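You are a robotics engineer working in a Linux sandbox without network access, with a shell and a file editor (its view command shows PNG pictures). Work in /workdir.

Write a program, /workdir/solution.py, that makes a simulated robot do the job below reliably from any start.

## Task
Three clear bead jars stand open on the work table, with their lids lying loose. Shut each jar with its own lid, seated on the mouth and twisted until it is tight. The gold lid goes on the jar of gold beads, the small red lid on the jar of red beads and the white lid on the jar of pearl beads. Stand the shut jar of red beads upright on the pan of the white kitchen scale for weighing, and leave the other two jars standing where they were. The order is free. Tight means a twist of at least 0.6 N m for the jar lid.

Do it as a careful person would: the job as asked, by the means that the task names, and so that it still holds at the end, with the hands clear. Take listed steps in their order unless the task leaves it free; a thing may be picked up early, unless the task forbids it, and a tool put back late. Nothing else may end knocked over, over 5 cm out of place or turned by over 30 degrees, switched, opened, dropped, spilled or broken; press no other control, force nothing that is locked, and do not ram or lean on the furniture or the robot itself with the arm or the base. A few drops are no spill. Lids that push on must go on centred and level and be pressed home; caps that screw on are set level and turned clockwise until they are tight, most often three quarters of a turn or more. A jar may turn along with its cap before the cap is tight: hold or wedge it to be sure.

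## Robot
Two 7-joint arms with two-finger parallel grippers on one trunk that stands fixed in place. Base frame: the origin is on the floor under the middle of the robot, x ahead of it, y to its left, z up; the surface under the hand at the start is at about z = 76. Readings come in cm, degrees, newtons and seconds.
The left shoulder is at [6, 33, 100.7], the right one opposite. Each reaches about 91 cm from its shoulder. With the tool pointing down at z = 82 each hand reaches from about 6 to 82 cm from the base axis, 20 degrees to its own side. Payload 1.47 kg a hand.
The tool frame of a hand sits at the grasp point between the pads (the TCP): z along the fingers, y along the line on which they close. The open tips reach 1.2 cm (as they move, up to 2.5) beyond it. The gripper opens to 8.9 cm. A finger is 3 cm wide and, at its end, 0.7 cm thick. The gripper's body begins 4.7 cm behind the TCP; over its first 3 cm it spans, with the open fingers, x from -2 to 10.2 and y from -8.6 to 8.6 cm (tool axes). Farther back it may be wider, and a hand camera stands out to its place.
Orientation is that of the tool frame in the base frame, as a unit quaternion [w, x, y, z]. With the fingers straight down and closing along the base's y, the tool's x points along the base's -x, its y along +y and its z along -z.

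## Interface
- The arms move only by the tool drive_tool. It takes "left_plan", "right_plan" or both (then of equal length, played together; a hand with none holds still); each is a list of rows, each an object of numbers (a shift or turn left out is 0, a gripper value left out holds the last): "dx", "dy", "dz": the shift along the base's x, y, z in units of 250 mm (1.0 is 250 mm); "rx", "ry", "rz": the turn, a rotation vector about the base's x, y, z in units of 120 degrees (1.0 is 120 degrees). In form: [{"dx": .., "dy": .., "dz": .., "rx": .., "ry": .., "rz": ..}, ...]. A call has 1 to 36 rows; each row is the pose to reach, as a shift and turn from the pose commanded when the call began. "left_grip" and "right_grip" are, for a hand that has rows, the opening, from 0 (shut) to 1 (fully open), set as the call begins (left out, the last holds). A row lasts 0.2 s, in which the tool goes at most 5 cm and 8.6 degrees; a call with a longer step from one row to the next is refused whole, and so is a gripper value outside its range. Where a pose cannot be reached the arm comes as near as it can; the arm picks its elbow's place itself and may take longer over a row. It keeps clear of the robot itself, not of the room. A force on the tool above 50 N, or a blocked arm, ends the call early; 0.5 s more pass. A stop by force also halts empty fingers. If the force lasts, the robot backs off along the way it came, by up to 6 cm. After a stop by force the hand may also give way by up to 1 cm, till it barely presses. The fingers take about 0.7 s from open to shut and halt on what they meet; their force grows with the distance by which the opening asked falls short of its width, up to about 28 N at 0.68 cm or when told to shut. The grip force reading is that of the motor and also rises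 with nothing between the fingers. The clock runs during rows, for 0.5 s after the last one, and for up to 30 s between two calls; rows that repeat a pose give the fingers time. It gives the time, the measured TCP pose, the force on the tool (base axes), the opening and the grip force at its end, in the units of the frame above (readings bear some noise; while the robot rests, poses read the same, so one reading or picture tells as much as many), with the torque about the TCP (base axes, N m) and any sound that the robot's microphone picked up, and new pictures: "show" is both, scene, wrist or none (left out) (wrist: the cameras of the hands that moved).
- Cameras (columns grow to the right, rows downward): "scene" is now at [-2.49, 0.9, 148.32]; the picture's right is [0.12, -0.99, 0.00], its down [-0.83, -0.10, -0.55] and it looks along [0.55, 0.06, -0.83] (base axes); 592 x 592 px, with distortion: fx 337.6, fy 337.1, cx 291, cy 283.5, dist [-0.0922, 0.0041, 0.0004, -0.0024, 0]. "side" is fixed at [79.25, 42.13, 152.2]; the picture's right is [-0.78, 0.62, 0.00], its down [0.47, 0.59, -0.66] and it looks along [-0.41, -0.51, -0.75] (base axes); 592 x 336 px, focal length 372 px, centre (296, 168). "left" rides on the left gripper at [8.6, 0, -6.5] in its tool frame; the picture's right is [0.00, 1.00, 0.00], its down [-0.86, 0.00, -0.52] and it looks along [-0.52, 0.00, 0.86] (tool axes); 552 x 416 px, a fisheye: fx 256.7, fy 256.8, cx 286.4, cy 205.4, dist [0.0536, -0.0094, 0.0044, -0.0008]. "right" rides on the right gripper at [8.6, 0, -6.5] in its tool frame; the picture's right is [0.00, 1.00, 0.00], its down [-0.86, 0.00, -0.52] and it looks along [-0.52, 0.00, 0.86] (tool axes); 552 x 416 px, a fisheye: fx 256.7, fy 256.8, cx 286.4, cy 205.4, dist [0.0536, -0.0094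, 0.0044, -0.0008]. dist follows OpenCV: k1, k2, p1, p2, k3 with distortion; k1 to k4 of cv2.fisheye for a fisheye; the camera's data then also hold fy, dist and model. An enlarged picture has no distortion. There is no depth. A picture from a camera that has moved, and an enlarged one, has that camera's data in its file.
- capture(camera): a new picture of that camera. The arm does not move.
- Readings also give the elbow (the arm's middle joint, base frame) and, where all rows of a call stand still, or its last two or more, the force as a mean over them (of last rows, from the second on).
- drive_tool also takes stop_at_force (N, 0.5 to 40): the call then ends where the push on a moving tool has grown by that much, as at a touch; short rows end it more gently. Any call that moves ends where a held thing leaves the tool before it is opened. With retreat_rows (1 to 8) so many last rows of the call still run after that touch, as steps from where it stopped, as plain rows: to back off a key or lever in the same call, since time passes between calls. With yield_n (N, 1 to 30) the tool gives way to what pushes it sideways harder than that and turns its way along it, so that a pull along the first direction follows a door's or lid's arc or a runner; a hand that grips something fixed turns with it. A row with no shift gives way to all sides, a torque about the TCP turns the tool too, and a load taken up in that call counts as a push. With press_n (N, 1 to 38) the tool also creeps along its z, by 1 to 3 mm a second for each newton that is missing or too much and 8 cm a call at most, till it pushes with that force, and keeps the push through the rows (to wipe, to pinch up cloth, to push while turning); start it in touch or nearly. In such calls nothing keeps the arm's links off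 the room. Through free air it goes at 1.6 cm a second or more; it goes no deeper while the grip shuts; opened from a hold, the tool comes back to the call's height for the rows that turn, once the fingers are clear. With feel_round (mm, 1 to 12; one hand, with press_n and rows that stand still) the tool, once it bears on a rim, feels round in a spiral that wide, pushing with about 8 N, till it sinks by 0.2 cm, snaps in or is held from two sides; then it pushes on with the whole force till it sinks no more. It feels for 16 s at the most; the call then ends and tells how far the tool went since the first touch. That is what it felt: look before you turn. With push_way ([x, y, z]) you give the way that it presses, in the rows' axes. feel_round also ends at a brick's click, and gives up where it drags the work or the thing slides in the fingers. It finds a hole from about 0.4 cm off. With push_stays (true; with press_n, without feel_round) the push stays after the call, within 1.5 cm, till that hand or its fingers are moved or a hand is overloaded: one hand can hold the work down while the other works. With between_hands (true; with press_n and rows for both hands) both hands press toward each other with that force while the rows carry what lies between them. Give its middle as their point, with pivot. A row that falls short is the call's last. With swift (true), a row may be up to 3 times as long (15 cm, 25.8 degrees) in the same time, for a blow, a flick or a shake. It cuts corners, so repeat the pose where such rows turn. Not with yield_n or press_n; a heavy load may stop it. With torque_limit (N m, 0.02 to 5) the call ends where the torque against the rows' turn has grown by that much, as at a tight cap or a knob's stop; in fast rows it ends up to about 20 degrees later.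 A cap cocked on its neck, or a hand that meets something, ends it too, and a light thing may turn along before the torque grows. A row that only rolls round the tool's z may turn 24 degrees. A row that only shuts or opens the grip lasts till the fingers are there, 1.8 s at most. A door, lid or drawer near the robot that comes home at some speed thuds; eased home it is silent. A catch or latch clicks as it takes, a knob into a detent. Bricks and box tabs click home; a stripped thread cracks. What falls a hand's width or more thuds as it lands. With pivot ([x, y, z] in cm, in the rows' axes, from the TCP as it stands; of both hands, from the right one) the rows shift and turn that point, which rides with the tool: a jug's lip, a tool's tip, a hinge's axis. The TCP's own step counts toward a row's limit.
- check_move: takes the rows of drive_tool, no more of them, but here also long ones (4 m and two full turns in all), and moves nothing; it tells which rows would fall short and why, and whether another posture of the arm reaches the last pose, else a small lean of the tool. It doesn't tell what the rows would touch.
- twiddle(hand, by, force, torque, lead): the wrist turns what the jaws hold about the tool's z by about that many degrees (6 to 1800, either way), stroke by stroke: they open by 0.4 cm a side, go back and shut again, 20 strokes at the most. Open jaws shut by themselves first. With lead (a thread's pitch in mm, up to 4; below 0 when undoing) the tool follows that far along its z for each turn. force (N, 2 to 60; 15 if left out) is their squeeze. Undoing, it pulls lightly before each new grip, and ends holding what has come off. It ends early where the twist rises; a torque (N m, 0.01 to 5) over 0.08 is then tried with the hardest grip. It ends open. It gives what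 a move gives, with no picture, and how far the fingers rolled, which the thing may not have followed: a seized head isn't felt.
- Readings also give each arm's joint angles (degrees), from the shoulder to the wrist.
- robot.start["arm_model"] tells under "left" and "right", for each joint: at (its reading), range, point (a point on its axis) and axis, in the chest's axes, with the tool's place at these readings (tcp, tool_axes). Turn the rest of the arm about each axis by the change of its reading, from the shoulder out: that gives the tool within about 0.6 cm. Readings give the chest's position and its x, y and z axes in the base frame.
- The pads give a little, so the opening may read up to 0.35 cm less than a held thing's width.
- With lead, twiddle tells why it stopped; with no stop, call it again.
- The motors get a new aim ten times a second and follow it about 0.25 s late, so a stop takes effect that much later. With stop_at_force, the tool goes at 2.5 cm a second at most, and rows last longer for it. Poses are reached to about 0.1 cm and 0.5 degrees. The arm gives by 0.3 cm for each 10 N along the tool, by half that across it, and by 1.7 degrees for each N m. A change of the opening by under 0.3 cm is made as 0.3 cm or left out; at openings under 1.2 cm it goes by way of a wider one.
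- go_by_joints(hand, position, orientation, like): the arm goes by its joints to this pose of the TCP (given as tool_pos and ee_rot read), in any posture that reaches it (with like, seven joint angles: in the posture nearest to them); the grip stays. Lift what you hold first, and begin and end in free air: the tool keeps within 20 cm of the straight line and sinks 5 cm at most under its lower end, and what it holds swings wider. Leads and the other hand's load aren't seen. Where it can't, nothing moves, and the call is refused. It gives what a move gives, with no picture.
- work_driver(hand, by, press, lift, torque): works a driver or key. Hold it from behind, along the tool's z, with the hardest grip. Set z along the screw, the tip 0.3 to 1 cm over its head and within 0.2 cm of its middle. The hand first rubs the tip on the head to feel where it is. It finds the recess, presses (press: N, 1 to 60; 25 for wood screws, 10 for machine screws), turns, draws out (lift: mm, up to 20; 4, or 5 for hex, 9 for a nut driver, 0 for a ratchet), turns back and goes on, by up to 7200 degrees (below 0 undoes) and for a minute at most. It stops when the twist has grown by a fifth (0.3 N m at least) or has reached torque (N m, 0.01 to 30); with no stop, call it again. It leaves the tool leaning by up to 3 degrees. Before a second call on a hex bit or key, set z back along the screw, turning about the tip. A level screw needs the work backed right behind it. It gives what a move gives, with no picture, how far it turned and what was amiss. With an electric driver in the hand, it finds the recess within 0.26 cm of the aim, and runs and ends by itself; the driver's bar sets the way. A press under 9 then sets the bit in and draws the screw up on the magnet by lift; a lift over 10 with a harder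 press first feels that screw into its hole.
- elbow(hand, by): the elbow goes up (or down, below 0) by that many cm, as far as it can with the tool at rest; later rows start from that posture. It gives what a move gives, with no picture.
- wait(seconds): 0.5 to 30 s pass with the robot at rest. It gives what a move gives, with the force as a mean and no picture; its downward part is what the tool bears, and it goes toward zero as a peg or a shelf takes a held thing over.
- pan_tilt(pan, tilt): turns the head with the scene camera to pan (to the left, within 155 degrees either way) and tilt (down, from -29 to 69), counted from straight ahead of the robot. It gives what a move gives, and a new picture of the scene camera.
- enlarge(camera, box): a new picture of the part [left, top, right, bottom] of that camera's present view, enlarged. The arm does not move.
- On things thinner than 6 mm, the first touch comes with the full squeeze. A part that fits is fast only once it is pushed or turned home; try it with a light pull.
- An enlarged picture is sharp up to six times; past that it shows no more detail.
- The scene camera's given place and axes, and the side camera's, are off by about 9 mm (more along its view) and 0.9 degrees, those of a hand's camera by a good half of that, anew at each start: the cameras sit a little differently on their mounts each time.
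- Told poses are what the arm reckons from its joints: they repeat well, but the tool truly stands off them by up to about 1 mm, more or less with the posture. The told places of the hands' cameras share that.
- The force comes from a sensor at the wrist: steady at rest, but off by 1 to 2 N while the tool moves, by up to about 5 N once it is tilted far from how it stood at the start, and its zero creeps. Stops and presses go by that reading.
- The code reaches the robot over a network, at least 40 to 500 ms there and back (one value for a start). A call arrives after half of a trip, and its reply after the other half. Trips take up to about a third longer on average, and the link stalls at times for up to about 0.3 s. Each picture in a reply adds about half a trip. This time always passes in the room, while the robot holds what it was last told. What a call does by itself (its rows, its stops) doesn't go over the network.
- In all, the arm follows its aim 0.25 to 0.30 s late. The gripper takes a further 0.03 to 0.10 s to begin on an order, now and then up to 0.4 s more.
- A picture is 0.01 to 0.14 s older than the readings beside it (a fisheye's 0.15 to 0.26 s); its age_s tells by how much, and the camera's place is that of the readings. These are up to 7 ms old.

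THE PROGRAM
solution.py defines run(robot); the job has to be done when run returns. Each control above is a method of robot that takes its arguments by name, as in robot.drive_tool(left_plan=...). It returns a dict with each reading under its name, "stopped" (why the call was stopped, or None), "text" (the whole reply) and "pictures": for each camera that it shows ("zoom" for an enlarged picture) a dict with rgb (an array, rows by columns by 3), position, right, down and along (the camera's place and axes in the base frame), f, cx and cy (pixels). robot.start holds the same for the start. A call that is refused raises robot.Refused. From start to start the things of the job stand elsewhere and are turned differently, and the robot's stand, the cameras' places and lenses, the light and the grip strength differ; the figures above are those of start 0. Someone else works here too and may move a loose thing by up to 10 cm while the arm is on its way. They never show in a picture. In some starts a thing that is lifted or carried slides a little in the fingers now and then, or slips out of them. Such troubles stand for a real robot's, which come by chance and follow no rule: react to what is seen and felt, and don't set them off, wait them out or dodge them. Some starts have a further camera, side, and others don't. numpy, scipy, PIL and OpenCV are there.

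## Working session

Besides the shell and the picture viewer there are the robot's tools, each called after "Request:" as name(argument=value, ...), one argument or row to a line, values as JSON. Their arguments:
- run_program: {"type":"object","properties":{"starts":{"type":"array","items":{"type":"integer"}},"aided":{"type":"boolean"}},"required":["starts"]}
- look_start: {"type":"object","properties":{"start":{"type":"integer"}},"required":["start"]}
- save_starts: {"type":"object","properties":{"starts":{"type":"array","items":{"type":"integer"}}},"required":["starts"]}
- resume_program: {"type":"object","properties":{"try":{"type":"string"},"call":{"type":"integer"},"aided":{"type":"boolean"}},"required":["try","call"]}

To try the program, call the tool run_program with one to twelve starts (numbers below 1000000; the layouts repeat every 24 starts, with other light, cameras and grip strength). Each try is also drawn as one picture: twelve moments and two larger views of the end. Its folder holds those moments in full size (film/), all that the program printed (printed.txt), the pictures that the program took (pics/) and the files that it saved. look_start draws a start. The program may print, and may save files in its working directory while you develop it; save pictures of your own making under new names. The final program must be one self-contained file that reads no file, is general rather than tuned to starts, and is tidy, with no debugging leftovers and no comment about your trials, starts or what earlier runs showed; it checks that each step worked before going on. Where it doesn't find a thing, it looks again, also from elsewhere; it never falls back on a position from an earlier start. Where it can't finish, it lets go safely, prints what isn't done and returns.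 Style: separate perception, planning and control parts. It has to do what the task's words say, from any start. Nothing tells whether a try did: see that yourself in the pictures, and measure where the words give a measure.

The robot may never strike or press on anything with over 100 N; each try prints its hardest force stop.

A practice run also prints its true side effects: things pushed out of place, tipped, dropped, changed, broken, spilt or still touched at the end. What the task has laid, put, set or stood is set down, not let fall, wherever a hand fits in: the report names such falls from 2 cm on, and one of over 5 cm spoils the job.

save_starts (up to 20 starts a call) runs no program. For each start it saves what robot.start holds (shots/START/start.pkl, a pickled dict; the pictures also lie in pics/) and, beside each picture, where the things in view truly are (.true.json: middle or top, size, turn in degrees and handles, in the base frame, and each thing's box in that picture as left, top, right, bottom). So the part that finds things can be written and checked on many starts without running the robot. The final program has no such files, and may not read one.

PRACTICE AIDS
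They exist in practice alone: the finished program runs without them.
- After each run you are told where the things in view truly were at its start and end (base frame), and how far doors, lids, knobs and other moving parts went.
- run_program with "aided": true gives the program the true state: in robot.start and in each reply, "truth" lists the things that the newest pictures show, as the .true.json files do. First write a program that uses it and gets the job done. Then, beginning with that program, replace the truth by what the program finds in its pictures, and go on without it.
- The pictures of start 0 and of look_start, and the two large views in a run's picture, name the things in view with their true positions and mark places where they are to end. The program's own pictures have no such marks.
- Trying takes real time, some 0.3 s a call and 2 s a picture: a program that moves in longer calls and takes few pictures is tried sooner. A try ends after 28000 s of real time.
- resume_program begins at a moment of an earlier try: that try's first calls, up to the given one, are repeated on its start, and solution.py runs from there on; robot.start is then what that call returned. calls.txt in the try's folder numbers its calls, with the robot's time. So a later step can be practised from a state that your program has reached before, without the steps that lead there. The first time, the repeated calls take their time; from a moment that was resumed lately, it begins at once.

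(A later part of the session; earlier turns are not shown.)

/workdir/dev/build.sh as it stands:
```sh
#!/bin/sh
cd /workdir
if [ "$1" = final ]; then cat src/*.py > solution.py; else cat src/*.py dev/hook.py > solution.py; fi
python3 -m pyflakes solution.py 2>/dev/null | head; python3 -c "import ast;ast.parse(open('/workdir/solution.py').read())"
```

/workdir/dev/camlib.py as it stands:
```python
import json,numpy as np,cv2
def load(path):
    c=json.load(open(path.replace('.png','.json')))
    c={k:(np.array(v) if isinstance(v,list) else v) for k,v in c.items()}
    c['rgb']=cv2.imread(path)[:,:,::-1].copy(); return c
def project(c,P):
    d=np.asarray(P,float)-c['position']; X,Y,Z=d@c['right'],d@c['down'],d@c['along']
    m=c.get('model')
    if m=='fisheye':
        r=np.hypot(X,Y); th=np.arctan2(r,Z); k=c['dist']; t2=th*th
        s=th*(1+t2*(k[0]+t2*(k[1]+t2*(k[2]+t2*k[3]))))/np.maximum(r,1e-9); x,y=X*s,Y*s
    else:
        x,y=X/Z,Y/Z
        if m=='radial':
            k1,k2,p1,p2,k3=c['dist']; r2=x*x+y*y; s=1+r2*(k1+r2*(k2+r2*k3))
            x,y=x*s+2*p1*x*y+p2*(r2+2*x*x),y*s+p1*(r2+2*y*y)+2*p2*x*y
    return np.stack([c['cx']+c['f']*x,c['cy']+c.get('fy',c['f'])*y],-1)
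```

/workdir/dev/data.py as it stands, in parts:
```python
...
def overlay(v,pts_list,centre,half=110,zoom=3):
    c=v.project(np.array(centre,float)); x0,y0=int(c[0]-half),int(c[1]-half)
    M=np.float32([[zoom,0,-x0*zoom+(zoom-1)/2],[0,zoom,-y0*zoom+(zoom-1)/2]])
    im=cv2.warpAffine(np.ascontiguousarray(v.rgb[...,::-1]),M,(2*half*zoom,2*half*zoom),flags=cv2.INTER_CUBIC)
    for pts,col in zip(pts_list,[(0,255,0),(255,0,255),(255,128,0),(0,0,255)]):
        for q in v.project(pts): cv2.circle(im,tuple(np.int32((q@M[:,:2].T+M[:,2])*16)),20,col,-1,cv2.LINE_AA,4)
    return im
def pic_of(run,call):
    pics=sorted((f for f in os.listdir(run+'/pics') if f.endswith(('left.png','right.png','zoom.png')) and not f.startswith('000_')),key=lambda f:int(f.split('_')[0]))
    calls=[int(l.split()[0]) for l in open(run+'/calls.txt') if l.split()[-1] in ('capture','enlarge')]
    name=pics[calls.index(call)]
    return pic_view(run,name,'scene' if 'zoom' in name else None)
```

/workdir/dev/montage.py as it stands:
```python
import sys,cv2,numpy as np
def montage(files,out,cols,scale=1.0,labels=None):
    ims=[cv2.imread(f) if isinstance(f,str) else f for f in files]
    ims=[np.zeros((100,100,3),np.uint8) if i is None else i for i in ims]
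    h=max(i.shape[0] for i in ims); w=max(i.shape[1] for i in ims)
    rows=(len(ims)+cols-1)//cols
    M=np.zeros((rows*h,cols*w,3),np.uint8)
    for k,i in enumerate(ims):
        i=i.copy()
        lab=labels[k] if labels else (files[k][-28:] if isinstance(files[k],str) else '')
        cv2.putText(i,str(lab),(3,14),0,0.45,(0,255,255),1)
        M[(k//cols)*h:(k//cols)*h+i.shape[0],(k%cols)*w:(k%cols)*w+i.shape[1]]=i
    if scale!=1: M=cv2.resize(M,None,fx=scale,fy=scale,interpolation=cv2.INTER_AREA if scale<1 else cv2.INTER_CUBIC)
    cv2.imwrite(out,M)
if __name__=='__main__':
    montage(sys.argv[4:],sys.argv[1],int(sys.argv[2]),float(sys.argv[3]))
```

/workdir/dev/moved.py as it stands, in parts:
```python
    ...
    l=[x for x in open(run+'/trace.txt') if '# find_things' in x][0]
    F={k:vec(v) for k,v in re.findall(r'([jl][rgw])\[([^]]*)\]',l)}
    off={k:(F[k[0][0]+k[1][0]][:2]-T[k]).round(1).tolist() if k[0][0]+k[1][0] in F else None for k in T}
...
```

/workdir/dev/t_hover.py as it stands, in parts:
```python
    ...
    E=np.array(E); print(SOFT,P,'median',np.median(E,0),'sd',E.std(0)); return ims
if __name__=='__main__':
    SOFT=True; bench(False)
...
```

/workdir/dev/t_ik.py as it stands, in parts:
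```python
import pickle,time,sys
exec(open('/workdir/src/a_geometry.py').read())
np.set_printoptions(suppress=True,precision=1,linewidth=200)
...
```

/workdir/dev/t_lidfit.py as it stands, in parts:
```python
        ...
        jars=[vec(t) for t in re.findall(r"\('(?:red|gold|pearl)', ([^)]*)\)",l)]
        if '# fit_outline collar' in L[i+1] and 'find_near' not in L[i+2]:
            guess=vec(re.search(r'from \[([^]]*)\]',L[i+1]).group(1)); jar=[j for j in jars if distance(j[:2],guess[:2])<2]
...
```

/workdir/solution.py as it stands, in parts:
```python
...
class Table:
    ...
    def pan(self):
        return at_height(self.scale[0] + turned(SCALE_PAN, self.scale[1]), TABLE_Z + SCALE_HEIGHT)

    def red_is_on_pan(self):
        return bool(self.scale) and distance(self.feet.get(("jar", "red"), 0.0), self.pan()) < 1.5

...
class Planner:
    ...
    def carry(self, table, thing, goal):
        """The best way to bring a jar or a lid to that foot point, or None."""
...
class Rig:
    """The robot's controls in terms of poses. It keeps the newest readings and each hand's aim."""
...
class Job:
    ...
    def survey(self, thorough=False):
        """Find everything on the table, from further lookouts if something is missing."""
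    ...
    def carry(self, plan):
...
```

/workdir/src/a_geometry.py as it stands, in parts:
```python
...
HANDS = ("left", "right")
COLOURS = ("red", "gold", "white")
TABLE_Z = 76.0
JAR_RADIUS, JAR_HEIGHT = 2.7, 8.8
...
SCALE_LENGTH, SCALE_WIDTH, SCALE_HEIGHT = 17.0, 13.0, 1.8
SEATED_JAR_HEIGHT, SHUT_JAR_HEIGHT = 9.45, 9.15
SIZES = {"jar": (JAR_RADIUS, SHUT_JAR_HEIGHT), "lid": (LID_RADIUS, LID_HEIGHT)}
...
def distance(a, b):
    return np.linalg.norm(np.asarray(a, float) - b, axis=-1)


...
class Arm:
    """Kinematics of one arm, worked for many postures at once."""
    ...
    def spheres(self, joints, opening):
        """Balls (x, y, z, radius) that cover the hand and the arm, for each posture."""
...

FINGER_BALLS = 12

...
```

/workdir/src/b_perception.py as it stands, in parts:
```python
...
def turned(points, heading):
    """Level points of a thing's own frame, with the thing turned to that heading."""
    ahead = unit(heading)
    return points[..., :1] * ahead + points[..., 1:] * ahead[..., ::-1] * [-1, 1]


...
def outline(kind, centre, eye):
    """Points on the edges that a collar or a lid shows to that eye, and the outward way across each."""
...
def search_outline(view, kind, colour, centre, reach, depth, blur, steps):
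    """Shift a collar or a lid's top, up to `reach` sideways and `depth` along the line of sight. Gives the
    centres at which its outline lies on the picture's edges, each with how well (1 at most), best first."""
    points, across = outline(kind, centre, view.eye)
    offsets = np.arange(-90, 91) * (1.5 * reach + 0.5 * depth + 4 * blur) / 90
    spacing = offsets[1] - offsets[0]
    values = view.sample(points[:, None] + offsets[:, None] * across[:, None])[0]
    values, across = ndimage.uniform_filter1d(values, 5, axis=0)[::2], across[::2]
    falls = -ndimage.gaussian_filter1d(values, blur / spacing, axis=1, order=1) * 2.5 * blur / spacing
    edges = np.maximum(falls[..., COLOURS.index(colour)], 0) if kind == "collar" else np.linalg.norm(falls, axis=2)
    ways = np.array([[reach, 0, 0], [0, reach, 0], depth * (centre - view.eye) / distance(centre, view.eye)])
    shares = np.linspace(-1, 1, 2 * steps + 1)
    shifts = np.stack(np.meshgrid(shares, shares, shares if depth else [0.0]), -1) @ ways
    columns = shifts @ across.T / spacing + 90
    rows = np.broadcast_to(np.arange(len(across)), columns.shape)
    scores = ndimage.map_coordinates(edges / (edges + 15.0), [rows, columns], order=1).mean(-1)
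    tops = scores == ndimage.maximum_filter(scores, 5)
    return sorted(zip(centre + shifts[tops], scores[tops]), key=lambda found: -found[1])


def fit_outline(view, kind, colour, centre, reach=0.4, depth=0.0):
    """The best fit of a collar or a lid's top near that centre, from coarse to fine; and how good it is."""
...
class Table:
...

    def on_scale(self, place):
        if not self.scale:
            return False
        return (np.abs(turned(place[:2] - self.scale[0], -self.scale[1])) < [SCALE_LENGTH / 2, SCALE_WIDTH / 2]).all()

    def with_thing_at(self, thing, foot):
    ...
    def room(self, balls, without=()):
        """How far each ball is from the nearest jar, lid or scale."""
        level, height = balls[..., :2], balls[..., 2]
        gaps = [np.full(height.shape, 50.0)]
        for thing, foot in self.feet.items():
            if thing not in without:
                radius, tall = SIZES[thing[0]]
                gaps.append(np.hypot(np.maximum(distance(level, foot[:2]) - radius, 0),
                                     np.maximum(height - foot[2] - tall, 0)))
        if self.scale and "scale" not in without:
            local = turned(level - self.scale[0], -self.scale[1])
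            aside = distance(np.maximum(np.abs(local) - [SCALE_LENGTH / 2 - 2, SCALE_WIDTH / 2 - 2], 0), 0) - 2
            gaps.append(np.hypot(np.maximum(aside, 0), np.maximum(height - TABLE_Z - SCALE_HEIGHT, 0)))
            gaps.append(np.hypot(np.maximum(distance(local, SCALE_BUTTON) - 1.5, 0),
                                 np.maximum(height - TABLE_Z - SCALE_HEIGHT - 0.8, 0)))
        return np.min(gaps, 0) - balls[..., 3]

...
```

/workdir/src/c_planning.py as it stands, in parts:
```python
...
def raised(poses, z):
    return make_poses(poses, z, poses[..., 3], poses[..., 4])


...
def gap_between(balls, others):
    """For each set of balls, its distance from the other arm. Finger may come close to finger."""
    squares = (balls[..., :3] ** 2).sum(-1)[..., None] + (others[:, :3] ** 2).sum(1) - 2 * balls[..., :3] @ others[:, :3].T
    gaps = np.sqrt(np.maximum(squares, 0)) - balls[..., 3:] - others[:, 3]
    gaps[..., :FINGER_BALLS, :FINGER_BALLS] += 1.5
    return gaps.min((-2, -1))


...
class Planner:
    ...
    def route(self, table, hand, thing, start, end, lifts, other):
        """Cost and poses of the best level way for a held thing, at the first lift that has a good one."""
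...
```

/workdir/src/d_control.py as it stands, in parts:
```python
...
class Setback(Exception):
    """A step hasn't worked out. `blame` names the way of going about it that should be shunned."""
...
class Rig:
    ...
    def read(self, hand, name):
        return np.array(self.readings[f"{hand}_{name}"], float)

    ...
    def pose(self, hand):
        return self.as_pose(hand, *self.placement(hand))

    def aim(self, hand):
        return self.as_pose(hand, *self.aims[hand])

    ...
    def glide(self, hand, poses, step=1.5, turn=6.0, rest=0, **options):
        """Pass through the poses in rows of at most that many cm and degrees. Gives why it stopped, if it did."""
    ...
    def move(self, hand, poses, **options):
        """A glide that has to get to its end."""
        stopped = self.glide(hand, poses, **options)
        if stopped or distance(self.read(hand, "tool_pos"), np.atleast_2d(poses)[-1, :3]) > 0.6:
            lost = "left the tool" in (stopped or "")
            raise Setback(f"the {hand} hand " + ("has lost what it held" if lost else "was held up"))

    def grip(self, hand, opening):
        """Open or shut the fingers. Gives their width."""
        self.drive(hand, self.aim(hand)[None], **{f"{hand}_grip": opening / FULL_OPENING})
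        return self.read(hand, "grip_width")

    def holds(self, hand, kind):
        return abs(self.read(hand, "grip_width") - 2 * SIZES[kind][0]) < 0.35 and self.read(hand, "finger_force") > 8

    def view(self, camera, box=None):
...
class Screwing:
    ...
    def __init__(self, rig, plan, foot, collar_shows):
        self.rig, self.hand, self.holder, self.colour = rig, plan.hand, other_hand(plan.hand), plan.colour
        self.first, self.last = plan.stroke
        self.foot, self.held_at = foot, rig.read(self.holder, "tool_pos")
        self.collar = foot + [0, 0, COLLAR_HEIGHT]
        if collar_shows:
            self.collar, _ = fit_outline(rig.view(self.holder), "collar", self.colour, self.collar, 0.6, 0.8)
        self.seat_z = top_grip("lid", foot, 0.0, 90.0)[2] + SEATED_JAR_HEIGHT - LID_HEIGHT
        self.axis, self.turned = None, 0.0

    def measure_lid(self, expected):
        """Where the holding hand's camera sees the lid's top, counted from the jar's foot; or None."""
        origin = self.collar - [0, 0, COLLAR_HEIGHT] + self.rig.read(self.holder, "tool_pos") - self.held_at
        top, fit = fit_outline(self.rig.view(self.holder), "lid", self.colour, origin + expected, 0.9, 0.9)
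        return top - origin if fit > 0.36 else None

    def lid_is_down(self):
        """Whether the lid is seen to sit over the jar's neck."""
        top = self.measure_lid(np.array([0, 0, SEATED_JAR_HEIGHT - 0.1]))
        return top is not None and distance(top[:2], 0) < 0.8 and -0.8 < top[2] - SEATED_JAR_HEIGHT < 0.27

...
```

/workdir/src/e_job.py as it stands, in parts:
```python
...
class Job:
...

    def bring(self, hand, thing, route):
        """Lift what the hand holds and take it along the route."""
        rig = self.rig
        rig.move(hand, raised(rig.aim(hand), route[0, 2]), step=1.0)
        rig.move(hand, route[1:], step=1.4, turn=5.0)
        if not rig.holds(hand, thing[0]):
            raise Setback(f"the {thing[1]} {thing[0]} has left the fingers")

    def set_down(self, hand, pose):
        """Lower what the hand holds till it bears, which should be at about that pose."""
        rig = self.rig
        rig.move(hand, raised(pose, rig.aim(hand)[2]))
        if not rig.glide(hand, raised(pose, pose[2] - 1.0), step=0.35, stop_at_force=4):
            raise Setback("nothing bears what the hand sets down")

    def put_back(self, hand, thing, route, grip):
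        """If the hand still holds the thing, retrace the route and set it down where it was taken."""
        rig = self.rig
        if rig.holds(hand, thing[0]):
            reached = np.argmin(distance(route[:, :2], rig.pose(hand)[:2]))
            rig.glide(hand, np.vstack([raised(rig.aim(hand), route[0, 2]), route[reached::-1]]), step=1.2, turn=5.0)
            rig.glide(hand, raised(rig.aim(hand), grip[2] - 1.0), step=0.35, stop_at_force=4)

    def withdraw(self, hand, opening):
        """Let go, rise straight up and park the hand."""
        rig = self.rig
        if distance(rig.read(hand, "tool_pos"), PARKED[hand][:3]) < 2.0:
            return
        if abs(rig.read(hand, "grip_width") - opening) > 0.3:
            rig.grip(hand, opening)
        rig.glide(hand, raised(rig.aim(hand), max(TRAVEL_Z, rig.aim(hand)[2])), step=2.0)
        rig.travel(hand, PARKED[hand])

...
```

```bash
cd /workdir && awk '/CAP white/{f=1} f{print; n++} n>90{exit}' runs/023_start105/trace.txt | sed -e 's/  */ /g' | grep -v "enlarge\|wait\|capture\|fit_outl" | grep -n "next_step\|stopped\|find_near\|drive" | cut -c1-290 | head -32; sed -n 1,200p dev/data.py | grep -n "^def "
```

```text
1: # next_step CAP white right hold [ 68.33 -3.98 80.8 -90. 13. ] stroke [ -60. -120.] grip [ 55.93 9.11 78.58 -50. 90. ] cost 4.4 lift 11.0 [0.8s]
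3:104 t197.5 drive l 7 {'left_grip': 0.82} [ 68.36 -3.99 89.47 -90.05 12.92] F [-0.1, 0.2, -0.1] T [-0.04, 0.01, 0.02] w 7.32 0.1 q [ 13 52 2 76 87 70 -126] | o [38.02, -46.99, 105.96] [-0.7, 0.5, 0.2] 
4: # find_near ('jar', 'white') [68.21 -5.16 76. ] believed [68.33 -4.98 76. ] [0.1s]
6:108 t204.8 drive l 18 {'stop_at_force': 7} [ 68.2 -4.21 80.76 -90.15 12.92] F [-0.1, 0.1, -0.2] T [-0.05, 0.0, 0.0] w 7.32 0.0 q [ 12 63 3 71 88 70 -132] | o [38.02, -46.99, 105.96] [-0.8, 0.5, 0.2] 
7:109 t206.4 drive l 1 {'left_grip': 0.0} [ 68.19 -4.19 80.78 -90.15 12.92] F [0.1, 0.1, -0.4] T [-0.08, 0.02, -0.01] w 5.28 28.2 q [ 12 63 3 72 88 70 -132] | o [38.02, -46.99, 105.96] [-0.9, 0.6, 0.1] 
9:112 t214.1 drive r 7 {'right_grip': 0.72} [ 55.93 9.11 90.05 -50.05 89.9 ] F [-0.6, 0.8, 0.4] T [-0.12, -0.07, 0.01] w 6.36 0.0 q [41 40 -2 70 1 69 90] | o [68.19, -4.19, 80.77] [-0.2, 0.4, -0.2] 
10: # find_near ('lid', 'white') [55.87 9.15 76. ] believed [55.93 9.11 76. ] [0.1s]
12:116 t219.9 drive r 24 {'stop_at_force': 7} [ 55.83 9.19 85.62 -50.16 89.95] F [-0.7, 0.6, 0.2] T [-0.09, -0.09, 0.02] w 6.36 0.1 q [41 42 -2 74 1 63 90] | o [68.19, -4.19, 80.77] [-0.2, 0.4, -0.4] 
13:117 t221.3 drive r 1 {'right_grip': 0.63} [ 55.83 9.19 85.63 -50.16 89.95] F [-0.7, 0.6, 0.2] T [-0.08, -0.08, 0.01] w 5.56 0.0 q [41 42 -2 74 1 63 90] | o [68.19, -4.19, 80.77] [-0.2, 0.4, -0.3] 
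14:118 t223.5 drive r 7 {} [ 55.87 9.2 98.01 -50.05 89.9 ] F [-0.7, 0.7, 0.4] T [-0.1, -0.09, 0.01] w 5.56 0.0 q [41 40 -2 59 1 82 90] | o [68.19, -4.19, 80.77] [-0.4, 0.2, 0.0] 
16:120 t229.5 drive l 1 {'left_grip': 0.82} [ 68.19 -4.19 80.78 -90.15 12.92] F [-0.3, 0.2, -0.1] T [-0.06, 0.0, 0.04] w 7.32 0.0 q [ 13 63 1 72 89 70 -132] | o [37.99, -47.01, 105.97] [-0.7, 0.6, 0.3] 
17:121 t232.0 drive l 9 {} [ 68.18 -4.17 97.98 -90.2 12.98] F [-0.1, 0.4, -0.3] T [-0.08, 0.01, 0.0] w 7.32 0.0 q [ 13 44 2 78 85 71 -119] | o [37.99, -47.01, 105.97] [-0.7, 0.6, 0.3] 
29: # next_step CAP white right hold [ 68.1 -4. 80.8 -90. 13. ] stroke [ -60. -120.] grip [ 55.94 9.11 78.58 -50. 90. ] cost 11.0 lift 11.0 [0.8s]
31:146 t286.2 drive l 7 {'left_grip': 0.82} [ 68.15 -4.02 89.48 -90.24 12.97] F [-0.4, 0.3, -0.2] T [-0.07, 0.01, 0.05] w 7.32 0.1 q [ 13 52 1 77 88 71 -127] | o [38.0, -46.99, 106.0] [-1.1, 0.4, 0.1] 
32: # find_near ('jar', 'white') [68.03 -5.17 76. ] believed [68.1 -5. 76. ] [0.1s]
34:150 t293.1 drive l 18 {'stop_at_force': 7} [ 68.08 -4.16 80.81 -90.13 12.98] F [-0.3, 0.2, -0.3] T [-0.08, 0.0, 0.03] w 7.32 0.1 q [ 13 62 3 72 88 70 -133] | o [38.0, -46.99, 106.0] [-1.1, 0.3, 0.1] 
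35:151 t294.9 drive l 1 {'left_grip': 0.0} [ 68.06 -4.16 80.79 -90.18 12.92] F [-0.1, 0.4, -0.2] T [-0.08, 0.0, -0.01] w 5.28 27.7 q [ 13 62 3 72 88 70 -133] | o [38.0, -46.99, 106.0] [-1.0, 0.3, 0.2] 
37:154 t302.7 drive r 7 {'right_grip': 0.72} [ 55.92 9.12 90.09 -49.9 90.01] F [-1.1, 0.4, 0.5] T [-0.07, -0.15, 0.01] w 6.36 0.1 q [41 41 -1 70 1 70 90] | o [68.04, -4.16, 80.79] [-0.2, 0.5, -0.1] 
38: # find_near ('lid', 'white') [55.87 9.18 76. ] believed [55.94 9.11 76. ] [0.1s]
40:158 t307.7 drive r 24 {'stop_at_force': 7} [ 55.9 9.17 86.2 -49.9 90.01] F [-0.9, 0.6, 0.4] T [-0.1, -0.12, 0.01] w 6.36 0.0 q [41 42 -1 73 1 65 90] | o [68.04, -4.16, 80.79] [-0.1, 0.4, -0.3] 
41:159 t309.1 drive r 1 {'right_grip': 0.63} [ 55.89 9.16 86.21 -49.9 90.04] F [-1.0, 0.5, 0.5] T [-0.08, -0.14, 0.01] w 5.56 0.0 q [41 42 -1 75 1 63 90] | o [68.03, -4.16, 80.79] [-0.4, 0.3, -0.2] 
42:160 t311.1 drive r 6 {} [ 55.88 9.2 98.08 -49.9 90.09] F [-1.5, 0.4, 0.2] T [-0.07, -0.2, 0.0] w 5.56 0.0 q [41 39 -1 60 1 81 90] | o [68.03, -4.16, 80.79] [-0.5, 0.6, -0.2] 
44:162 t317.1 drive l 1 {'left_grip': 0.82} [ 68.04 -4.16 80.79 -90.18 12.92] F [-0.2, 0.5, -0.2] T [-0.06, 0.01, 0.01] w 7.28 0.1 q [ 13 62 3 72 88 70 -133] | o [38.06, -46.96, 106.02] [-0.9, 0.5, 0.3] 
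45:163 t319.6 drive l 9 {} [ 67.98 -4.15 98.01 -90.18 13.15] F [-0.3, 0.4, -0.4] T [-0.11, 0.01, 0.03] w 7.28 0.0 q [ 14 43 1 78 85 71 -119] | o [38.05, -46.97, 106.02] [-0.7, 0.4, 0.3] 
8:def truth_of(s):
18:def load_run(path):
27:def trace_mounts(run):
30:def pic_view(run,name,cam=None):
33:def overlay(v,pts_list,centre,half=110,zoom=3):
40:def pic_of(run,call):
```

```bash
cd /workdir && grep "^116 \|^158 " runs/023_start105/trace.txt | sed 's/.*\] stopped/stopped/' ; sed -n 25,60p dev/data.py; grep -n "^116\|^158" runs/023_start105/calls.txt | cut -c1-300; awk '/CAP white/{n++} n==3{print; k++} k>30{exit}' runs/023_start105/trace.txt | sed -e 's/  */ /g' | grep "next_step\|drive" | cut -c1-200
```

```text
116 t219.9 drive r 24 {'stop_at_force': 7} [ 55.83   9.19  85.62 -50.16  89.95] F [-0.7, 0.6, 0.2] T [-0.09, -0.09, 0.02] w 6.36 0.1 q [41 42 -2 74  1 63 90] | o [68.19, -4.19, 80.77] [-0.2, 0.4, -0.4]  
158 t307.7 drive r 24 {'stop_at_force': 7} [ 55.9    9.17  86.2  -49.9   90.01] F [-0.9, 0.6, 0.4] T [-0.1, -0.12, 0.01] w 6.36 0.0 q [41 42 -1 73  1 65 90] | o [68.04, -4.16, 80.79] [-0.1, 0.4, -0.3]  
        p=load(f); v=View(p,rec['tag'],balls); v.rgb=p['rgb']; v.file=f; views.append(v)
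    return s,views,arms,L
def trace_mounts(run):
    for l in open(run+'/trace.txt'):
        if 'find_mounts' in l: return {k:np.array(v) for k,v in json.loads(l[l.index('{'):l.rindex('}')+1]).items()}
def pic_view(run,name,cam=None):
    p=load(run+'/pics/'+name); cam=cam or name.split('_')[1][:-4]
    v=View(p,cam,np.zeros((0,4))); v.correct(trace_mounts(run)[cam]); v.rgb=p['rgb']; return v
def overlay(v,pts_list,centre,half=110,zoom=3):
    c=v.project(np.array(centre,float)); x0,y0=int(c[0]-half),int(c[1]-half)
    M=np.float32([[zoom,0,-x0*zoom+(zoom-1)/2],[0,zoom,-y0*zoom+(zoom-1)/2]])
    im=cv2.warpAffine(np.ascontiguousarray(v.rgb[...,::-1]),M,(2*half*zoom,2*half*zoom),flags=cv2.INTER_CUBIC)
    for pts,col in zip(pts_list,[(0,255,0),(255,0,255),(255,128,0),(0,0,255)]):
        for q in v.project(pts): cv2.circle(im,tuple(np.int32((q@M[:,:2].T+M[:,2])*16)),20,col,-1,cv2.LINE_AA,4)
    return im
def pic_of(run,call):
    pics=sorted((f for f in os.listdir(run+'/pics') if f.endswith(('left.png','right.png','zoom.png')) and not f.startswith('000_')),key=lambda f:int(f.split('_')[0]))
    calls=[int(l.split()[0]) for l in open(run+'/calls.txt') if l.split()[-1] in ('capture','enlarge')]
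    name=pics[calls.index(call)]
    return pic_view(run,name,'scene' if 'zoom' in name else None)
116:116 219.9 s drive_tool
158:158 307.7 s drive_tool
 # next_step CAP white right hold [ 68.1 -4.02 80.8 -100. 13. ] stroke [ -70. -130.] grip [ 55.93 9.11 78.58 -80. 90. ] cost 2.1 lift 11.0 [0.7s]
188 t373.4 drive l 7 {'left_grip': 0.82} [ 68.11 -4.02 89.48 -99.99 13.2 ] F [-0.2, 0.6, -0.5] T [-0.11, 0.03, 0.03] w 7.28 0.0 q [ 10 60 4 62 77 79 -121] | o [38.01, -47.0, 105.99] [-0.8, 0.3, 0.1] 
192 t380.5 drive l 18 {'stop_at_force': 7} [ 67.95 -4.17 80.79 -99.99 13.2 ] F [0.0, 0.6, -0.4] T [-0.1, 0.04, 0.0] w 7.28 0.1 q [ 10 71 5 57 77 78 -126] | o [38.02, -46.99, 105.98] [-0.7, 0.3, -0.1] 
193 t382.3 drive l 1 {'left_grip': 0.0} [ 67.97 -4.16 80.81 -99.92 13.24] F [0.0, 0.6, -0.6] T [-0.13, 0.05, 0.0] w 5.36 28.4 q [ 10 71 5 57 77 78 -126] | o [38.02, -46.99, 105.98] [-0.9, 0.3, -0.1] 
196 t390.6 drive r 7 {'right_grip': 0.72} [ 55.96 9.13 90.07 -80.02 90.01] F [-0.9, 0.5, -0.2] T [-0.07, -0.12, 0.01] w 6.36 0.0 q [ 42 40 -2 70 2 70 119] | o [67.97, -4.16, 80.81] [-0.1, 0.5, -0.5] 
200 t398.9 drive r 24 {'stop_at_force': 7} [ 55.93 9.21 78.54 -80.02 89.85] F [-0.5, 0.1, -0.2] T [-0.03, -0.06, 0.02] w 6.36 0.1 q [ 40 48 0 77 0 56 120] | o [67.97, -4.16, 80.81] [-0.2, 0.5, -0.6] 
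201 t400.7 drive r 1 {'right_grip': 0.0} [ 55.94 9.22 78.58 -80.02 90.01] F [-0.9, 0.3, 0.1] T [-0.05, -0.11, 0.01] w 4.56 28.5 q [ 40 48 0 77 0 56 120] | o [67.97, -4.16, 80.81] [-0.3, 0.4, -0.5] 
202 t403.7 drive r 12 {} [ 55.92 9.2 89.52 -80.02 89.85] F [-1.4, -0.4, -0.4] T [0.05, -0.21, 0.0] w 4.56 27.4 q [ 41 41 -1 70 1 69 120] | o [67.97, -4.16, 80.81] [-0.2, 0.5, -0.5] 
203 t407.7 drive r 16 {} [ 67.94 -5.03 89.63 -100.14 89.93] F [-1.1, 0.7, 0.2] T [-0.11, -0.16, 0.01] w 4.56 28.2 q [ 28 48 -7 58 5 74 122] | o [67.97, -4.16, 80.81] [-0.2, 0.5, -0.5] 
204 t409.1 drive r 3 {'stop_at_force': 6} [ 67.81 -5.1 88.09 -100.14 89.84] F [-0.8, 0.3, -0.5] T [-0.05, -0.1, 0.01] w 4.56 27.8 q [ 28 48 -7 61 5 72 122] | o [67.97, -4.16, 80.81] [-0.4, 0.5, -0.5] 
206 t410.5 drive r 1 {} [ 67.93 -4.77 87.83 -100.14 89.93] F [-0.8, 0.5, -0.4] T [-0.07, -0.11, 0.02] w 4.56 27.6 q [ 28 49 -7 60 5 72 122] | o [67.96, -4.16, 80.81] [-0.4, 0.6, -0.5] 
207 t412.6 drive r 7 {'stop_at_force': 3} [ 67.87 -4.76 86.76 -100.14 89.84] F [-0.7, 0.4, 0.1] T [-0.06, -0.08, 0.01] w 4.56 28.5 q [ 28 49 -7 61 6 70 122] | o [68.0, -4.14, 80.81] [-0.4, 0.7, -0.6] 
```

```bash
cd /workdir && cat > /tmp/gap.py <<'EOF'
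import sys; sys.path.insert(0,'/workdir/dev')
from data import *
import pickle
s=pickle.load(open('/workdir/shots/9/start.pkl','rb'))
arms={h:Arm(s['arm_model'][h],np.array(s['chest position'])) for h in HANDS}
L=arms['left'].spheres(np.array([12,63,3,72,88,70,-132.]),5.3)[0]
for q in ([41,42,-2,74,1,63,90],[41,42,-1,73,1,65,90]):
    R=arms['right'].spheres(np.array(q,float),6.4)[0]
    g=np.linalg.norm(R[:,None,:3]-L[None,:,:3],axis=2)-R[:,None,3]-L[None,:,3]
    i,j=np.unravel_index(g.argmin(),g.shape); print(g.min().round(2),i,j,R[i].round(1),L[j].round(1),len(R))
L=arms['left'].spheres(np.array([10,71,5,57,77,78,-126.]),5.3)[0]
R=arms['right'].spheres(np.array([40,48,0,77,0,56,120.]),6.4)[0]
g=np.linalg.norm(R[:,None,:3]-L[None,:,:3],axis=2)-R[:,None,3]-L[None,:,3]
i,j=np.unravel_index(g.argmin(),g.shape); print(g.min().round(2),i,j,R[i].round(1),L[j].round(1),len(R))
v=pic_of('/workdir/runs/023_start104',118); v2=pic_of('/workdir/runs/023_start104',121)
a=overlay(v,[outline('lid',np.array([48.49,-1.09,86.78]),v.eye)[0][::4]],[48.5,-1.1,86],70,4)
b=overlay(v2,[outline('lid',np.array([48.49,-1.05,85.41]),v2.eye)[0][::4]],[48.5,-1.1,85],70,4)
cv2.imwrite('/tmp/o.png',np.hstack([a,b]))
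EOF
python3 /tmp/gap.py
```

```text
0.89 14 34 [61.7 12.9 91.9  1.5] [65.3 18.4 93.5  4.3] 41
0.79 14 34 [60.9 13.6 92.3  1.5] [65.3 18.4 93.5  4.3] 41
1.49 14 23 [62.3 10.  83.6  1.5] [69.2  8.9 83.5  4. ] 41
```

View /tmp/o.png

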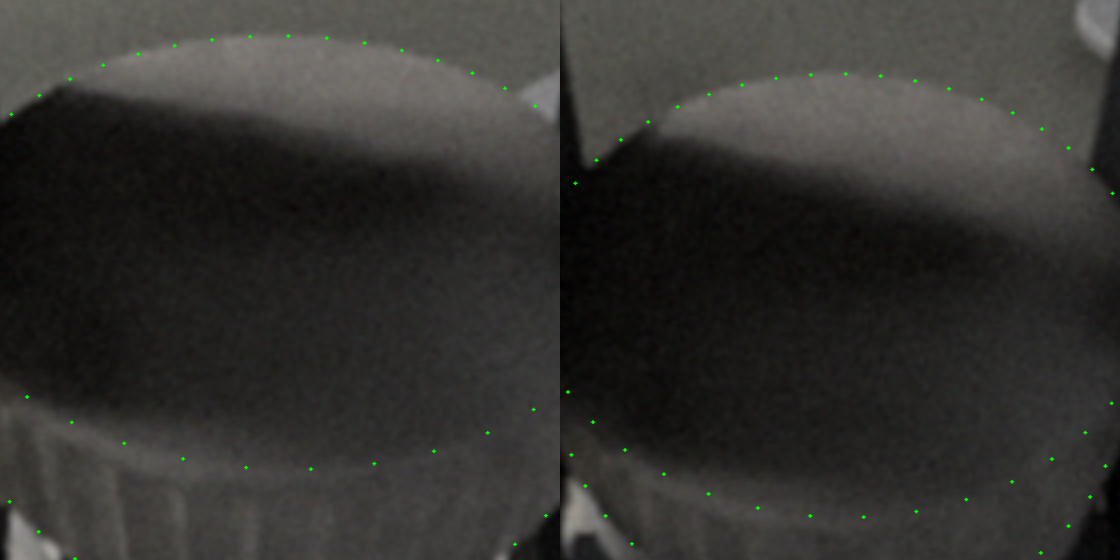

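```bash
cd /workdir && sed -n 1,8p dev/data.py && cat > dev/t_score.py <<'EOF'
import sys,re,glob,pickle; sys.path.insert(0,'/workdir/dev')
from data import *
import data
from multiprocessing import Pool
def vec(t): return np.array([float(x) for x in t.replace(',',' ').split()])
cases=[]
for run in sorted(glob.glob('/workdir/runs/02[0-3]_*')):
    L=open(run+'/trace.txt').read().split('\n'); colour=None
    for i,l in enumerate(L):
        if 'next_step CAP' in l: colour=l.split()[3]
        if 'fit_outline collar' in l and 'capture' in L[i-1] and 'find_near' not in L[i+1]:
            c=vec(re.search(r'\[([^]]*)\]',l).group(1)); call=int(L[i-1].split()[0])
            cases+=[(run,call,colour,c+[0,0,2.0],'neg-seat'),(run,call,colour,c+[0,0,3.35],'neg-hover')]
        if 'measure_lid' in l and 'fit_outline' in L[i-1]:
            g=re.findall(r'\[([^]]*)\]',L[i-1]); cases.append((run,int(L[i-2].split()[0]),colour,vec(g[1]),'pos',vec(g[0])))
def one(c):
    v=pic_of(c[0],c[1]); top,fit=fit_outline(v,'lid',c[2],c[3],0.9,0.9)
    return fit,(np.linalg.norm(top-c[5]) if len(c)>5 else 0)
if __name__=='__main__':
    R=Pool(6).map(one,cases)
    for kind in ('pos','neg-seat','neg-hover'):
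        for col in COLOURS:
            f=np.array([r[0] for c,r in zip(cases,R) if c[4]==kind and c[2]==col]); print(kind,col,len(f),np.percentile(f,[0,5,25,50,75,95,100]).round(2))
    print([(c[0][-8:],c[1],c[2],round(r[0],2),round(r[1],2)) for c,r in zip(cases,R) if r[1]>0.15])
EOF
nproc; time python3 dev/t_score.py
```

```text
import json,glob,pickle,os,re,sys,time
for f in sorted(glob.glob('/workdir/src/*.py')): exec(compile(open(f).read(),f,'exec'))
sys.path.insert(0,'/workdir/dev')
from camlib import load
from montage import montage
np.set_printoptions(suppress=True,precision=2,linewidth=200)
RUNS=sorted(glob.glob('/workdir/runs/01[23]_start*'),key=lambda p:int(p.split('start')[1]))
def truth_of(s):
2
pos red 90 [0.41 0.46 0.52 0.59 0.63 0.71 0.73]
pos gold 90 [0.4  0.46 0.52 0.57 0.62 0.7  0.72]
pos white 110 [0.31 0.33 0.41 0.51 0.64 0.7  0.74]
neg-seat red 30 [0.34 0.35 0.37 0.4  0.43 0.46 0.47]
neg-seat gold 30 [0.32 0.34 0.39 0.4  0.41 0.45 0.47]
neg-seat white 35 [0.32 0.35 0.38 0.4  0.43 0.45 0.46]
neg-hover red 30 [0.23 0.24 0.26 0.29 0.3  0.34 0.35]
neg-hover gold 30 [0.21 0.21 0.23 0.27 0.28 0.32 0.34]
neg-hover white 35 [0.2  0.23 0.27 0.28 0.3  0.32 0.34]
[]
real	1m3.432s
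user	1m57.918s
sys	0m6.870s
```

```bash
cd /workdir && python3 - <<'EOF'
p='src/b_perception.py'
s=open(p).read()
s=s.replace('''    scores = ndimage.map_coordinates(edges / (edges + 15.0), [rows, columns], order=1).mean(-1)
''','''    scores = ndimage.map_coordinates(edges / (edges + faint), [rows, columns], order=1).mean(-1)
''')
s=s.replace('''    ways = np.array([[reach, 0, 0], [0, reach, 0], depth''','''    faint = np.clip(0.15 * values.sum(2).mean(1, keepdims=True), 6.0, 15.0)
    ways = np.array([[reach, 0, 0], [0, reach, 0], depth''')
open(p,'w').write(s)
p='dev/t_score.py'
s=open(p).read()
s=s.replace("if len(c)>5 else 0)","if len(c)>5 else 0),top[2]-c[3][2]")
s=s.replace("    print([(c","    print('neg-seat dz',np.percentile([r[2] for c,r in zip(cases,R) if c[4]=='neg-seat'],[0,5,25,50,75,95,100]).round(2))\n    print([(c")
open(p,'w').write(s)
EOF
python3 dev/t_score.py
```

```text
pos red 90 [0.56 0.58 0.62 0.66 0.68 0.73 0.76]
pos gold 90 [0.54 0.55 0.6  0.63 0.67 0.71 0.74]
pos white 110 [0.44 0.45 0.48 0.57 0.66 0.72 0.75]
neg-seat red 30 [0.38 0.39 0.41 0.42 0.44 0.47 0.5 ]
neg-seat gold 30 [0.36 0.37 0.41 0.42 0.43 0.46 0.48]
neg-seat white 35 [0.34 0.35 0.4  0.42 0.43 0.45 0.46]
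neg-hover red 30 [0.25 0.27 0.29 0.31 0.34 0.37 0.37]
neg-hover gold 30 [0.23 0.24 0.25 0.29 0.31 0.33 0.35]
neg-hover white 35 [0.21 0.25 0.29 0.31 0.32 0.35 0.36]
neg-seat dz [-0.97 -0.94 -0.91 -0.88 -0.84  0.02  0.84]
[]
```

```bash
cd /workdir && python3 - <<'EOF'
def sub(p,a,b):
    s=open(p).read(); assert s.count(a)==1,(p,a,s.count(a)); open(p,'w').write(s.replace(a,b))
d='src/d_control.py'; e='src/e_job.py'; b='src/b_perception.py'; a='src/a_geometry.py'; c='src/c_planning.py'
sub(d,"return top - origin if fit > 0.36 else None","return top - origin if fit > 0.4 else None")
sub(d,"-0.8 < top[2] - SEATED_JAR_HEIGHT < 0.27","-0.6 < top[2] - SEATED_JAR_HEIGHT < 0.27")
sub(d,'''    def holds(self, hand, kind):
        return abs(self.read(hand, "grip_width") - 2 * SIZES[kind][0]) < 0.35 and self.read(hand, "finger_force") > 8
''','''    def pinches(self, hand):
        return self.read(hand, "grip_width") > 3.8 and self.read(hand, "finger_force") > 8

    def holds(self, hand, kind):
        return self.pinches(hand) and abs(self.read(hand, "grip_width") - 2 * SIZES[kind][0]) < 0.35
''')
sub(a,"FINGER_BALLS = 12","FINGER_BALLS, HAND_BALLS = 12, 33")
sub(c,'''    """For each set of balls, its distance from the other arm. Finger may come close to finger."""''',
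'''    """For each set of balls, its distance from the other arm. Finger may come close to finger,
    while the arm's links are given a wider berth."""''')
sub(c,'''    gaps[..., :FINGER_BALLS, :FINGER_BALLS] += 1.5
''','''    gaps[..., :FINGER_BALLS, :FINGER_BALLS] += 1.5
    gaps[..., HAND_BALLS:] -= 0.8
''')
sub(b,'''    def on_scale(self, place):
        if not self.scale:
            return False
        return (np.abs(turned(place[:2] - self.scale[0], -self.scale[1])) < [SCALE_LENGTH / 2, SCALE_WIDTH / 2]).all()
''','''    def beside_scale(self, places):
        """How far the places are from the scale's edge; below zero over the scale."""
        beyond = np.abs(turned(places[..., :2] - self.scale[0], -self.scale[1])) - [SCALE_LENGTH / 2 - 2, SCALE_WIDTH / 2 - 2]
        return distance(np.maximum(beyond, 0), 0) + np.minimum(beyond.max(-1), 0) - 2

    def on_scale(self, place):
        return bool(self.scale) and self.beside_scale(place) < 0

    def at_edge_of_scale(self, place):
        return bool(self.scale) and -2.5 < self.beside_scale(place) < JAR_RADIUS + 1.5
''')
sub(b,'''            aside = distance(np.maximum(np.abs(local) - [SCALE_LENGTH / 2 - 2, SCALE_WIDTH / 2 - 2], 0), 0) - 2
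            gaps.append(np.hypot(np.maximum(aside, 0), np.maximum(height - TABLE_Z - SCALE_HEIGHT, 0)))
''','''            gaps.append(np.hypot(np.maximum(self.beside_scale(level), 0), np.maximum(height - TABLE_Z - SCALE_HEIGHT, 0)))
''')
s=open(e).read()
old=s[s.index("    def bring("):s.index("    def set_down(")]
sub(e,old,'''    def bring(self, hand, thing, route):
        """Lift what the hand holds and take it along the route. A jar that slides down in the fingers
        would be dragged, so it goes in short legs, and its grip and its load are checked after each."""
        rig, kind = self.rig, thing[0]
        legs = [raised(rig.aim(hand), route[0, 2])] + (list(route[1:]) if kind == "jar" else [route[1:]])
        loads = []
        for leg in legs:
            rig.move(hand, leg, step=1.3, turn=5.0)
            loads.append(rig.read(hand, "wrist_force"))
            dragged = kind == "jar" and distance(loads[-1], np.median(loads[-6:], 0)) > 1.8
            if dragged or not rig.holds(hand, kind):
                raise Setback(f"the {thing[1]} {kind} has slid in the fingers")

''')
s=open(e).read()
old=s[s.index("    def put_back("):s.index("    def withdraw(")]
sub(e,old,'''    def put_back(self, hand, thing, route, grip):
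        """If the hand still has the thing, retrace the route and set it down where it was taken.
        What has slid down to the table is left there, unless it could topple off the scale's edge."""
        rig, table = self.rig, self.table
        place = table.feet[thing] + rig.pose(hand)[:3] - grip[:3]
        at_edge = thing[0] == "jar" and table.at_edge_of_scale(place)
        if rig.holds(hand, thing[0]) or at_edge and rig.pinches(hand):
            reached = np.argmin(distance(route[:, :2], rig.pose(hand)[:2]))
            way = raised(np.vstack([rig.aim(hand), route[reached::-1]]), route[0, 2] + SCALE_HEIGHT * at_edge)
            rig.glide(hand, way, step=1.0, turn=5.0)
            rig.glide(hand, raised(rig.aim(hand), grip[2] - 1.0), step=0.35, stop_at_force=4)

''')
EOF
dev/build.sh; sed -n 1,40p dev/t_plan.py; sed -n 1,30p dev/t_find.py
```

```text
exec(open('/workdir/dev/data.py').read())
CAL=pickle.load(open('/tmp/cal.pkl','rb'))
def true_clutter(o):
    B=[]
    for t in np.linspace(0,1,25): B.append([*(np.array([82.3,13,76.5])*(1-t)+t*np.array([94,13,108])),1.2])
    for a in np.arange(0,360,20): B.append([*(np.array([85,1.5])+5*unit(a)),80,0.7])
    B+=[[73,-37,78,1.6],[73,-37,79.5,1],[69,45.5,79.5,1.8],[87,33,79,1.8]]
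    return np.array(B)+[o[0],o[1],0,0]
def simulate(s,table,P,o):
    C=true_clutter(o); out=[]
    for step in range(14):
        t=time.time(); p=P.next_step(table)
        if p is None: break
        if isinstance(p,Carry):
            poses=np.r_[[p.grip],p.route]; B=P.arms[p.hand].spheres(P.postures(p.hand,poses)[0],7.3)
            q=P.postures(p.hand,poses)[0]
            out.append('carry %s%s %s h%.0f p%.0f ->%s c%.1f n%d lift%.1f q6min%.0f clut%.1f [%.0fs]'%(p.thing[0][0],p.thing[1][0],p.hand[0],p.grip[3],p.grip[4],p.goal[:2].round(),p.cost,len(p.route),p.route[0,2]-p.grip[2],q[:,5].min(),gap_between(B,np.r_[np.zeros((12,4)),C]).min(),time.time()-t))
            if p.thing[0]=='jar' and p.thing[1]!='red':
                if p.thing[1] in table.shut: table.homes.pop(p.thing[1])
                else: table.homes.setdefault(p.thing[1],table.feet[p.thing])
            table.feet[p.thing]=p.goal
        else:
            poses=np.r_[[p.grip],p.route,make_poses(table.feet['jar',p.colour],86.5,np.array(p.stroke),90)]
            B=P.arms[p.hand].spheres(P.postures(p.hand,poses)[0],6.4); H=P.holding(other_hand(p.hand),p.hold); CC=np.r_[np.zeros((12,4)),C]
            out.append('CAP %s %s hold h%.0f z%.1f stroke%s pick%.0f lift%.0f n%d c%.1f clut%.1f [%.0fs]'%(p.colour,p.hand[0],p.hold[3],p.hold[2],np.round(np.array(p.stroke)-p.hold[3]),p.grip[3],p.route[0,2]-p.grip[2],len(p.route),p.cost,min(gap_between(B,CC).min(),gap_between(H,CC)),time.time()-t))
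            table.shut.add(p.colour); table.feet.pop(('lid',p.colour))
    done=len(table.shut)==3 and not table.homes and distance(table.feet['jar','red'],table.pan())<1
    print(s,'DONE' if done else 'FAILED','\n    '+'\n    '.join(out),flush=True)
if __name__=='__main__':
  for path in RUNS:
    if int(path.split('start')[1]) not in eval(sys.argv[1]): continue
    s,views,arms,L=load_run(path); T,S=truth_of(s)
    for v in views: v.correct(CAL[s][v.camera])
    table=Table(feet={k:at_height(p,76.) for k,p in T.items()},scale=(S,0.0)); table.map_clutter(views)
    simulate(s,table,Planner(arms),S-[49,-27])
exec(open('/workdir/dev/data.py').read())
for path in RUNS:
    s,views,arms,L=load_run(path); T,S=truth_of(s); t=time.time()
    table=Table(); find_mounts(table,views); t1=time.time()
    table.scale=find_scale(table,views); t2=time.time(); F=find_things(table,views); t3=time.time()
    table.feet=F
    G=find_things(table,views[:2])
    print(s,'err',np.array([distance(F[k][:2],T[k]) if k in F else -1 for k in table.things()]),'scene',np.array([distance(G[k][:2],T[k]) if k in G else -1 for k in table.things()]),'scale',table.scale[0]-S,'%.1f'%table.scale[1],find_scale(table,views[:2]) is not None,'t %.1f %.1f %.1f'%(t1-t,t2-t1,t3-t2),flush=True)
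```

```bash
cd /workdir && cat > dev/drop.py <<'EOF'

# ---- practice driver: let the shut red jar drop in the fingers near the scale's edge ----
import pickle as _pickle
_OFFSETS = [5.0, 3.3, 1.8, 0.5, -0.8, -2.0]
_state = {"at": None}
_move = Rig.move
def run(robot):
    shot = _pickle.load(open("/workdir/shots/7/start.pkl", "rb"))
    robot.start.setdefault("arm_model", shot["arm_model"])
    job = Job(robot); table, rig = job.table, job.rig
    table.lidded |= {"red", "white"}; table.shut |= set(COLOURS)
    def move(self, hand, poses, **o):
        _move(self, hand, poses, **o)
        p = self.pose(hand)
        if _state["at"] is not None and o.get("step") == 1.3 and self.holds(hand, "jar") and table.beside_scale(p) < _state["at"] + 0.8:
            _state["at"] = None
            print("drop at", table.beside_scale(p).round(1))
            self.grip(hand, 5.9); self.grip(hand, 0.0)
            print("  width", self.read(hand, "grip_width"), self.read(hand, "wrist_force"))
    Rig.move = move
    job.survey(); start = table.feet["jar", "red"]
    for offset in _OFFSETS:
        _state["at"] = offset
        for _ in range(3):
            if table.red_is_on_pan() or ("jar", "red") not in table.feet: break
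            try: job.carry(job.planner.carry(table, ("jar", "red"), table.pan()))
            except Setback as e:
                print("  ", e); job.survey(); print("  now", table.feet.get(("jar", "red")), table.scale)
        if not table.red_is_on_pan(): print("LOST"); return
        if offset != _OFFSETS[-1]: job.carry(job.planner.carry(table, ("jar", "red"), start))
EOF
cat src/*.py dev/hook.py dev/drop.py > solution.py; sed -n 180,185p runs/023_start103/calls.txt
```

```text
180 320.7 s capture
181 322.3 s drive_tool
182 324.7 s drive_tool
183 326.8 s go_by_joints
184 332.4 s go_by_joints
185 334.2 s drive_tool
```

Request:
resume_program(
  try="023_start103",
  call=183,
  aided=true,
)

```text
start 103: the program crashed; ended at 1298 s after 565 calls; force stops 0; side effects: none; picture: runs/024_start103/film.png
truly, at the start (base frame, cm): gold bead jar middle [74.3, 25.0, 80.4], turned -81.0 degrees; red bead jar middle [46.3, -2.9, 80.4], turned -62.0 degrees; pearl bead jar middle [66.8, -0.4, 80.4], turned 8.0 degrees; kitchen scale pan top [55.8, -27.0, 77.8], turned -90.0 degrees; kitchen scale tare button middle [47.3, -31.2, 77.9], slid to -0.0 (shut 0.0, open 0.2); kitchen scale middle [54.0, -27.0, 76.9], turned -90.0 degrees; jar lid middle [72.0, -21.0, 76.6], turned -90.0 degrees; jar lid middle [51.0, 14.0, 76.6], turned -90.0 degrees
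truly, at the end (base frame, cm): gold bead jar middle [74.3, 25.0, 80.4], turned -81.0 degrees; red bead jar middle [55.6, -27.6, 82.2], turned -65.0 degrees; pearl bead jar middle [66.8, -0.4, 80.4], turned 8.0 degrees; kitchen scale pan top [55.8, -27.0, 77.8], turned -90.0 degrees; jar lid middle [55.6, -27.6, 86.3], turned -7.0 degrees; kitchen scale tare button middle [47.3, -31.2, 77.9], slid to -0.0 (shut 0.0, open 0.2); kitchen scale middle [54.0, -27.0, 76.9], turned -90.0 degrees; jar lid middle [62.0, 26.0, 76.6], turned -90.0 degrees; beading thread middle [71.1, -42.5, 76.0]
truly, parts that move: kitchen scale tare button slides from 0 (shut) to 2 (open) mm: -0 at the start, -0 to -0 on the way, -0 at the end; upper front lock turns from 0 (shut) to 80 (open) degrees: -0 at the start, -0 to -0 on the way, -0 at the end; lower front lock turns from 0 (shut) to 80 (open) degrees: -0 at the start, -0 to -0 on the way, -0 at the end; front leg section slides from 0 (shut) to 150 (open) mm: -0 at the start, -0 to -0 on the way, -0 at the end; front tripod leg turns from -1 (shut) to 16 (open) degrees: -0 at the start, -0 to -0 on the way, -0 at the end; front leg foot section slides from 0 (shut) to 150 (open) mm: -0 at the start, -0 to -0 on the way, -0 at the end; front leg brace turns from -2 (shut) to 60 (open) degrees: 0 at the start, 0 to 0 on the way, 0 at the end
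   the right hand has lost what it held
  now [47.58 -5.81 76.  ] (array([ 53.86, -27.15]), np.float64(1.55))
drop at 5.8
  width 4.52 [ 0.2  0.3 -0.1]
   the red jar has slid in the fingers
  now [ 51.01 -15.12  76.  ] (array([ 53.85, -27.22]), np.float64(1.25))
drop at 2.6
  width 4.52 [-0.2  0.5  0. ]
   the red jar has slid in the fingers
  now [46.56 -2.98 76.  ] (array([ 53.84, -27.14]), np.float64(1.25))
drop at 1.1
  width 5.34 [-0.3  0.2 -0.1]
   the red jar has slid in the fingers
  now [45.89 -3.17 76.  ] (array([ 53.88, -27.15]), np.float64(1.65))
drop at 1.1
  width 5.19 [-1.2  0.1  3.1]
   the red jar has slid in the fingers
  now [46.31 -3.55 76.  ] (array([ 53.87, -27.15]), np.float64(1.6))
drop at -0.5
  width 5.19 [ 0.  -0.1  0.2]
Traceback (most recent call last):
  File "solution.py", line 1534, in run
    if offset != _OFFSETS[-1]: job.carry(job.planner.carry(table, ("jar", "red"), start))
                               ~~~~~~~~~^^^^^^^^^^^^^^^^^^^^^^^^^^^^^^^^^^^^^^^^^^^^^^^^^
  File "solution.py", line 1364, in carry
    self.bring(hand, thing, plan.route)
    ~~~~~~~~~~^^^^^^^^^^^^^^^^^^^^^^^^^
  File "solution.py", line 1318, in bring
    raise Setback(f"the {thing[1]} {kind} has slid in the fingers")
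<run_path>.Setback: the red jar has slid in the fingers
```

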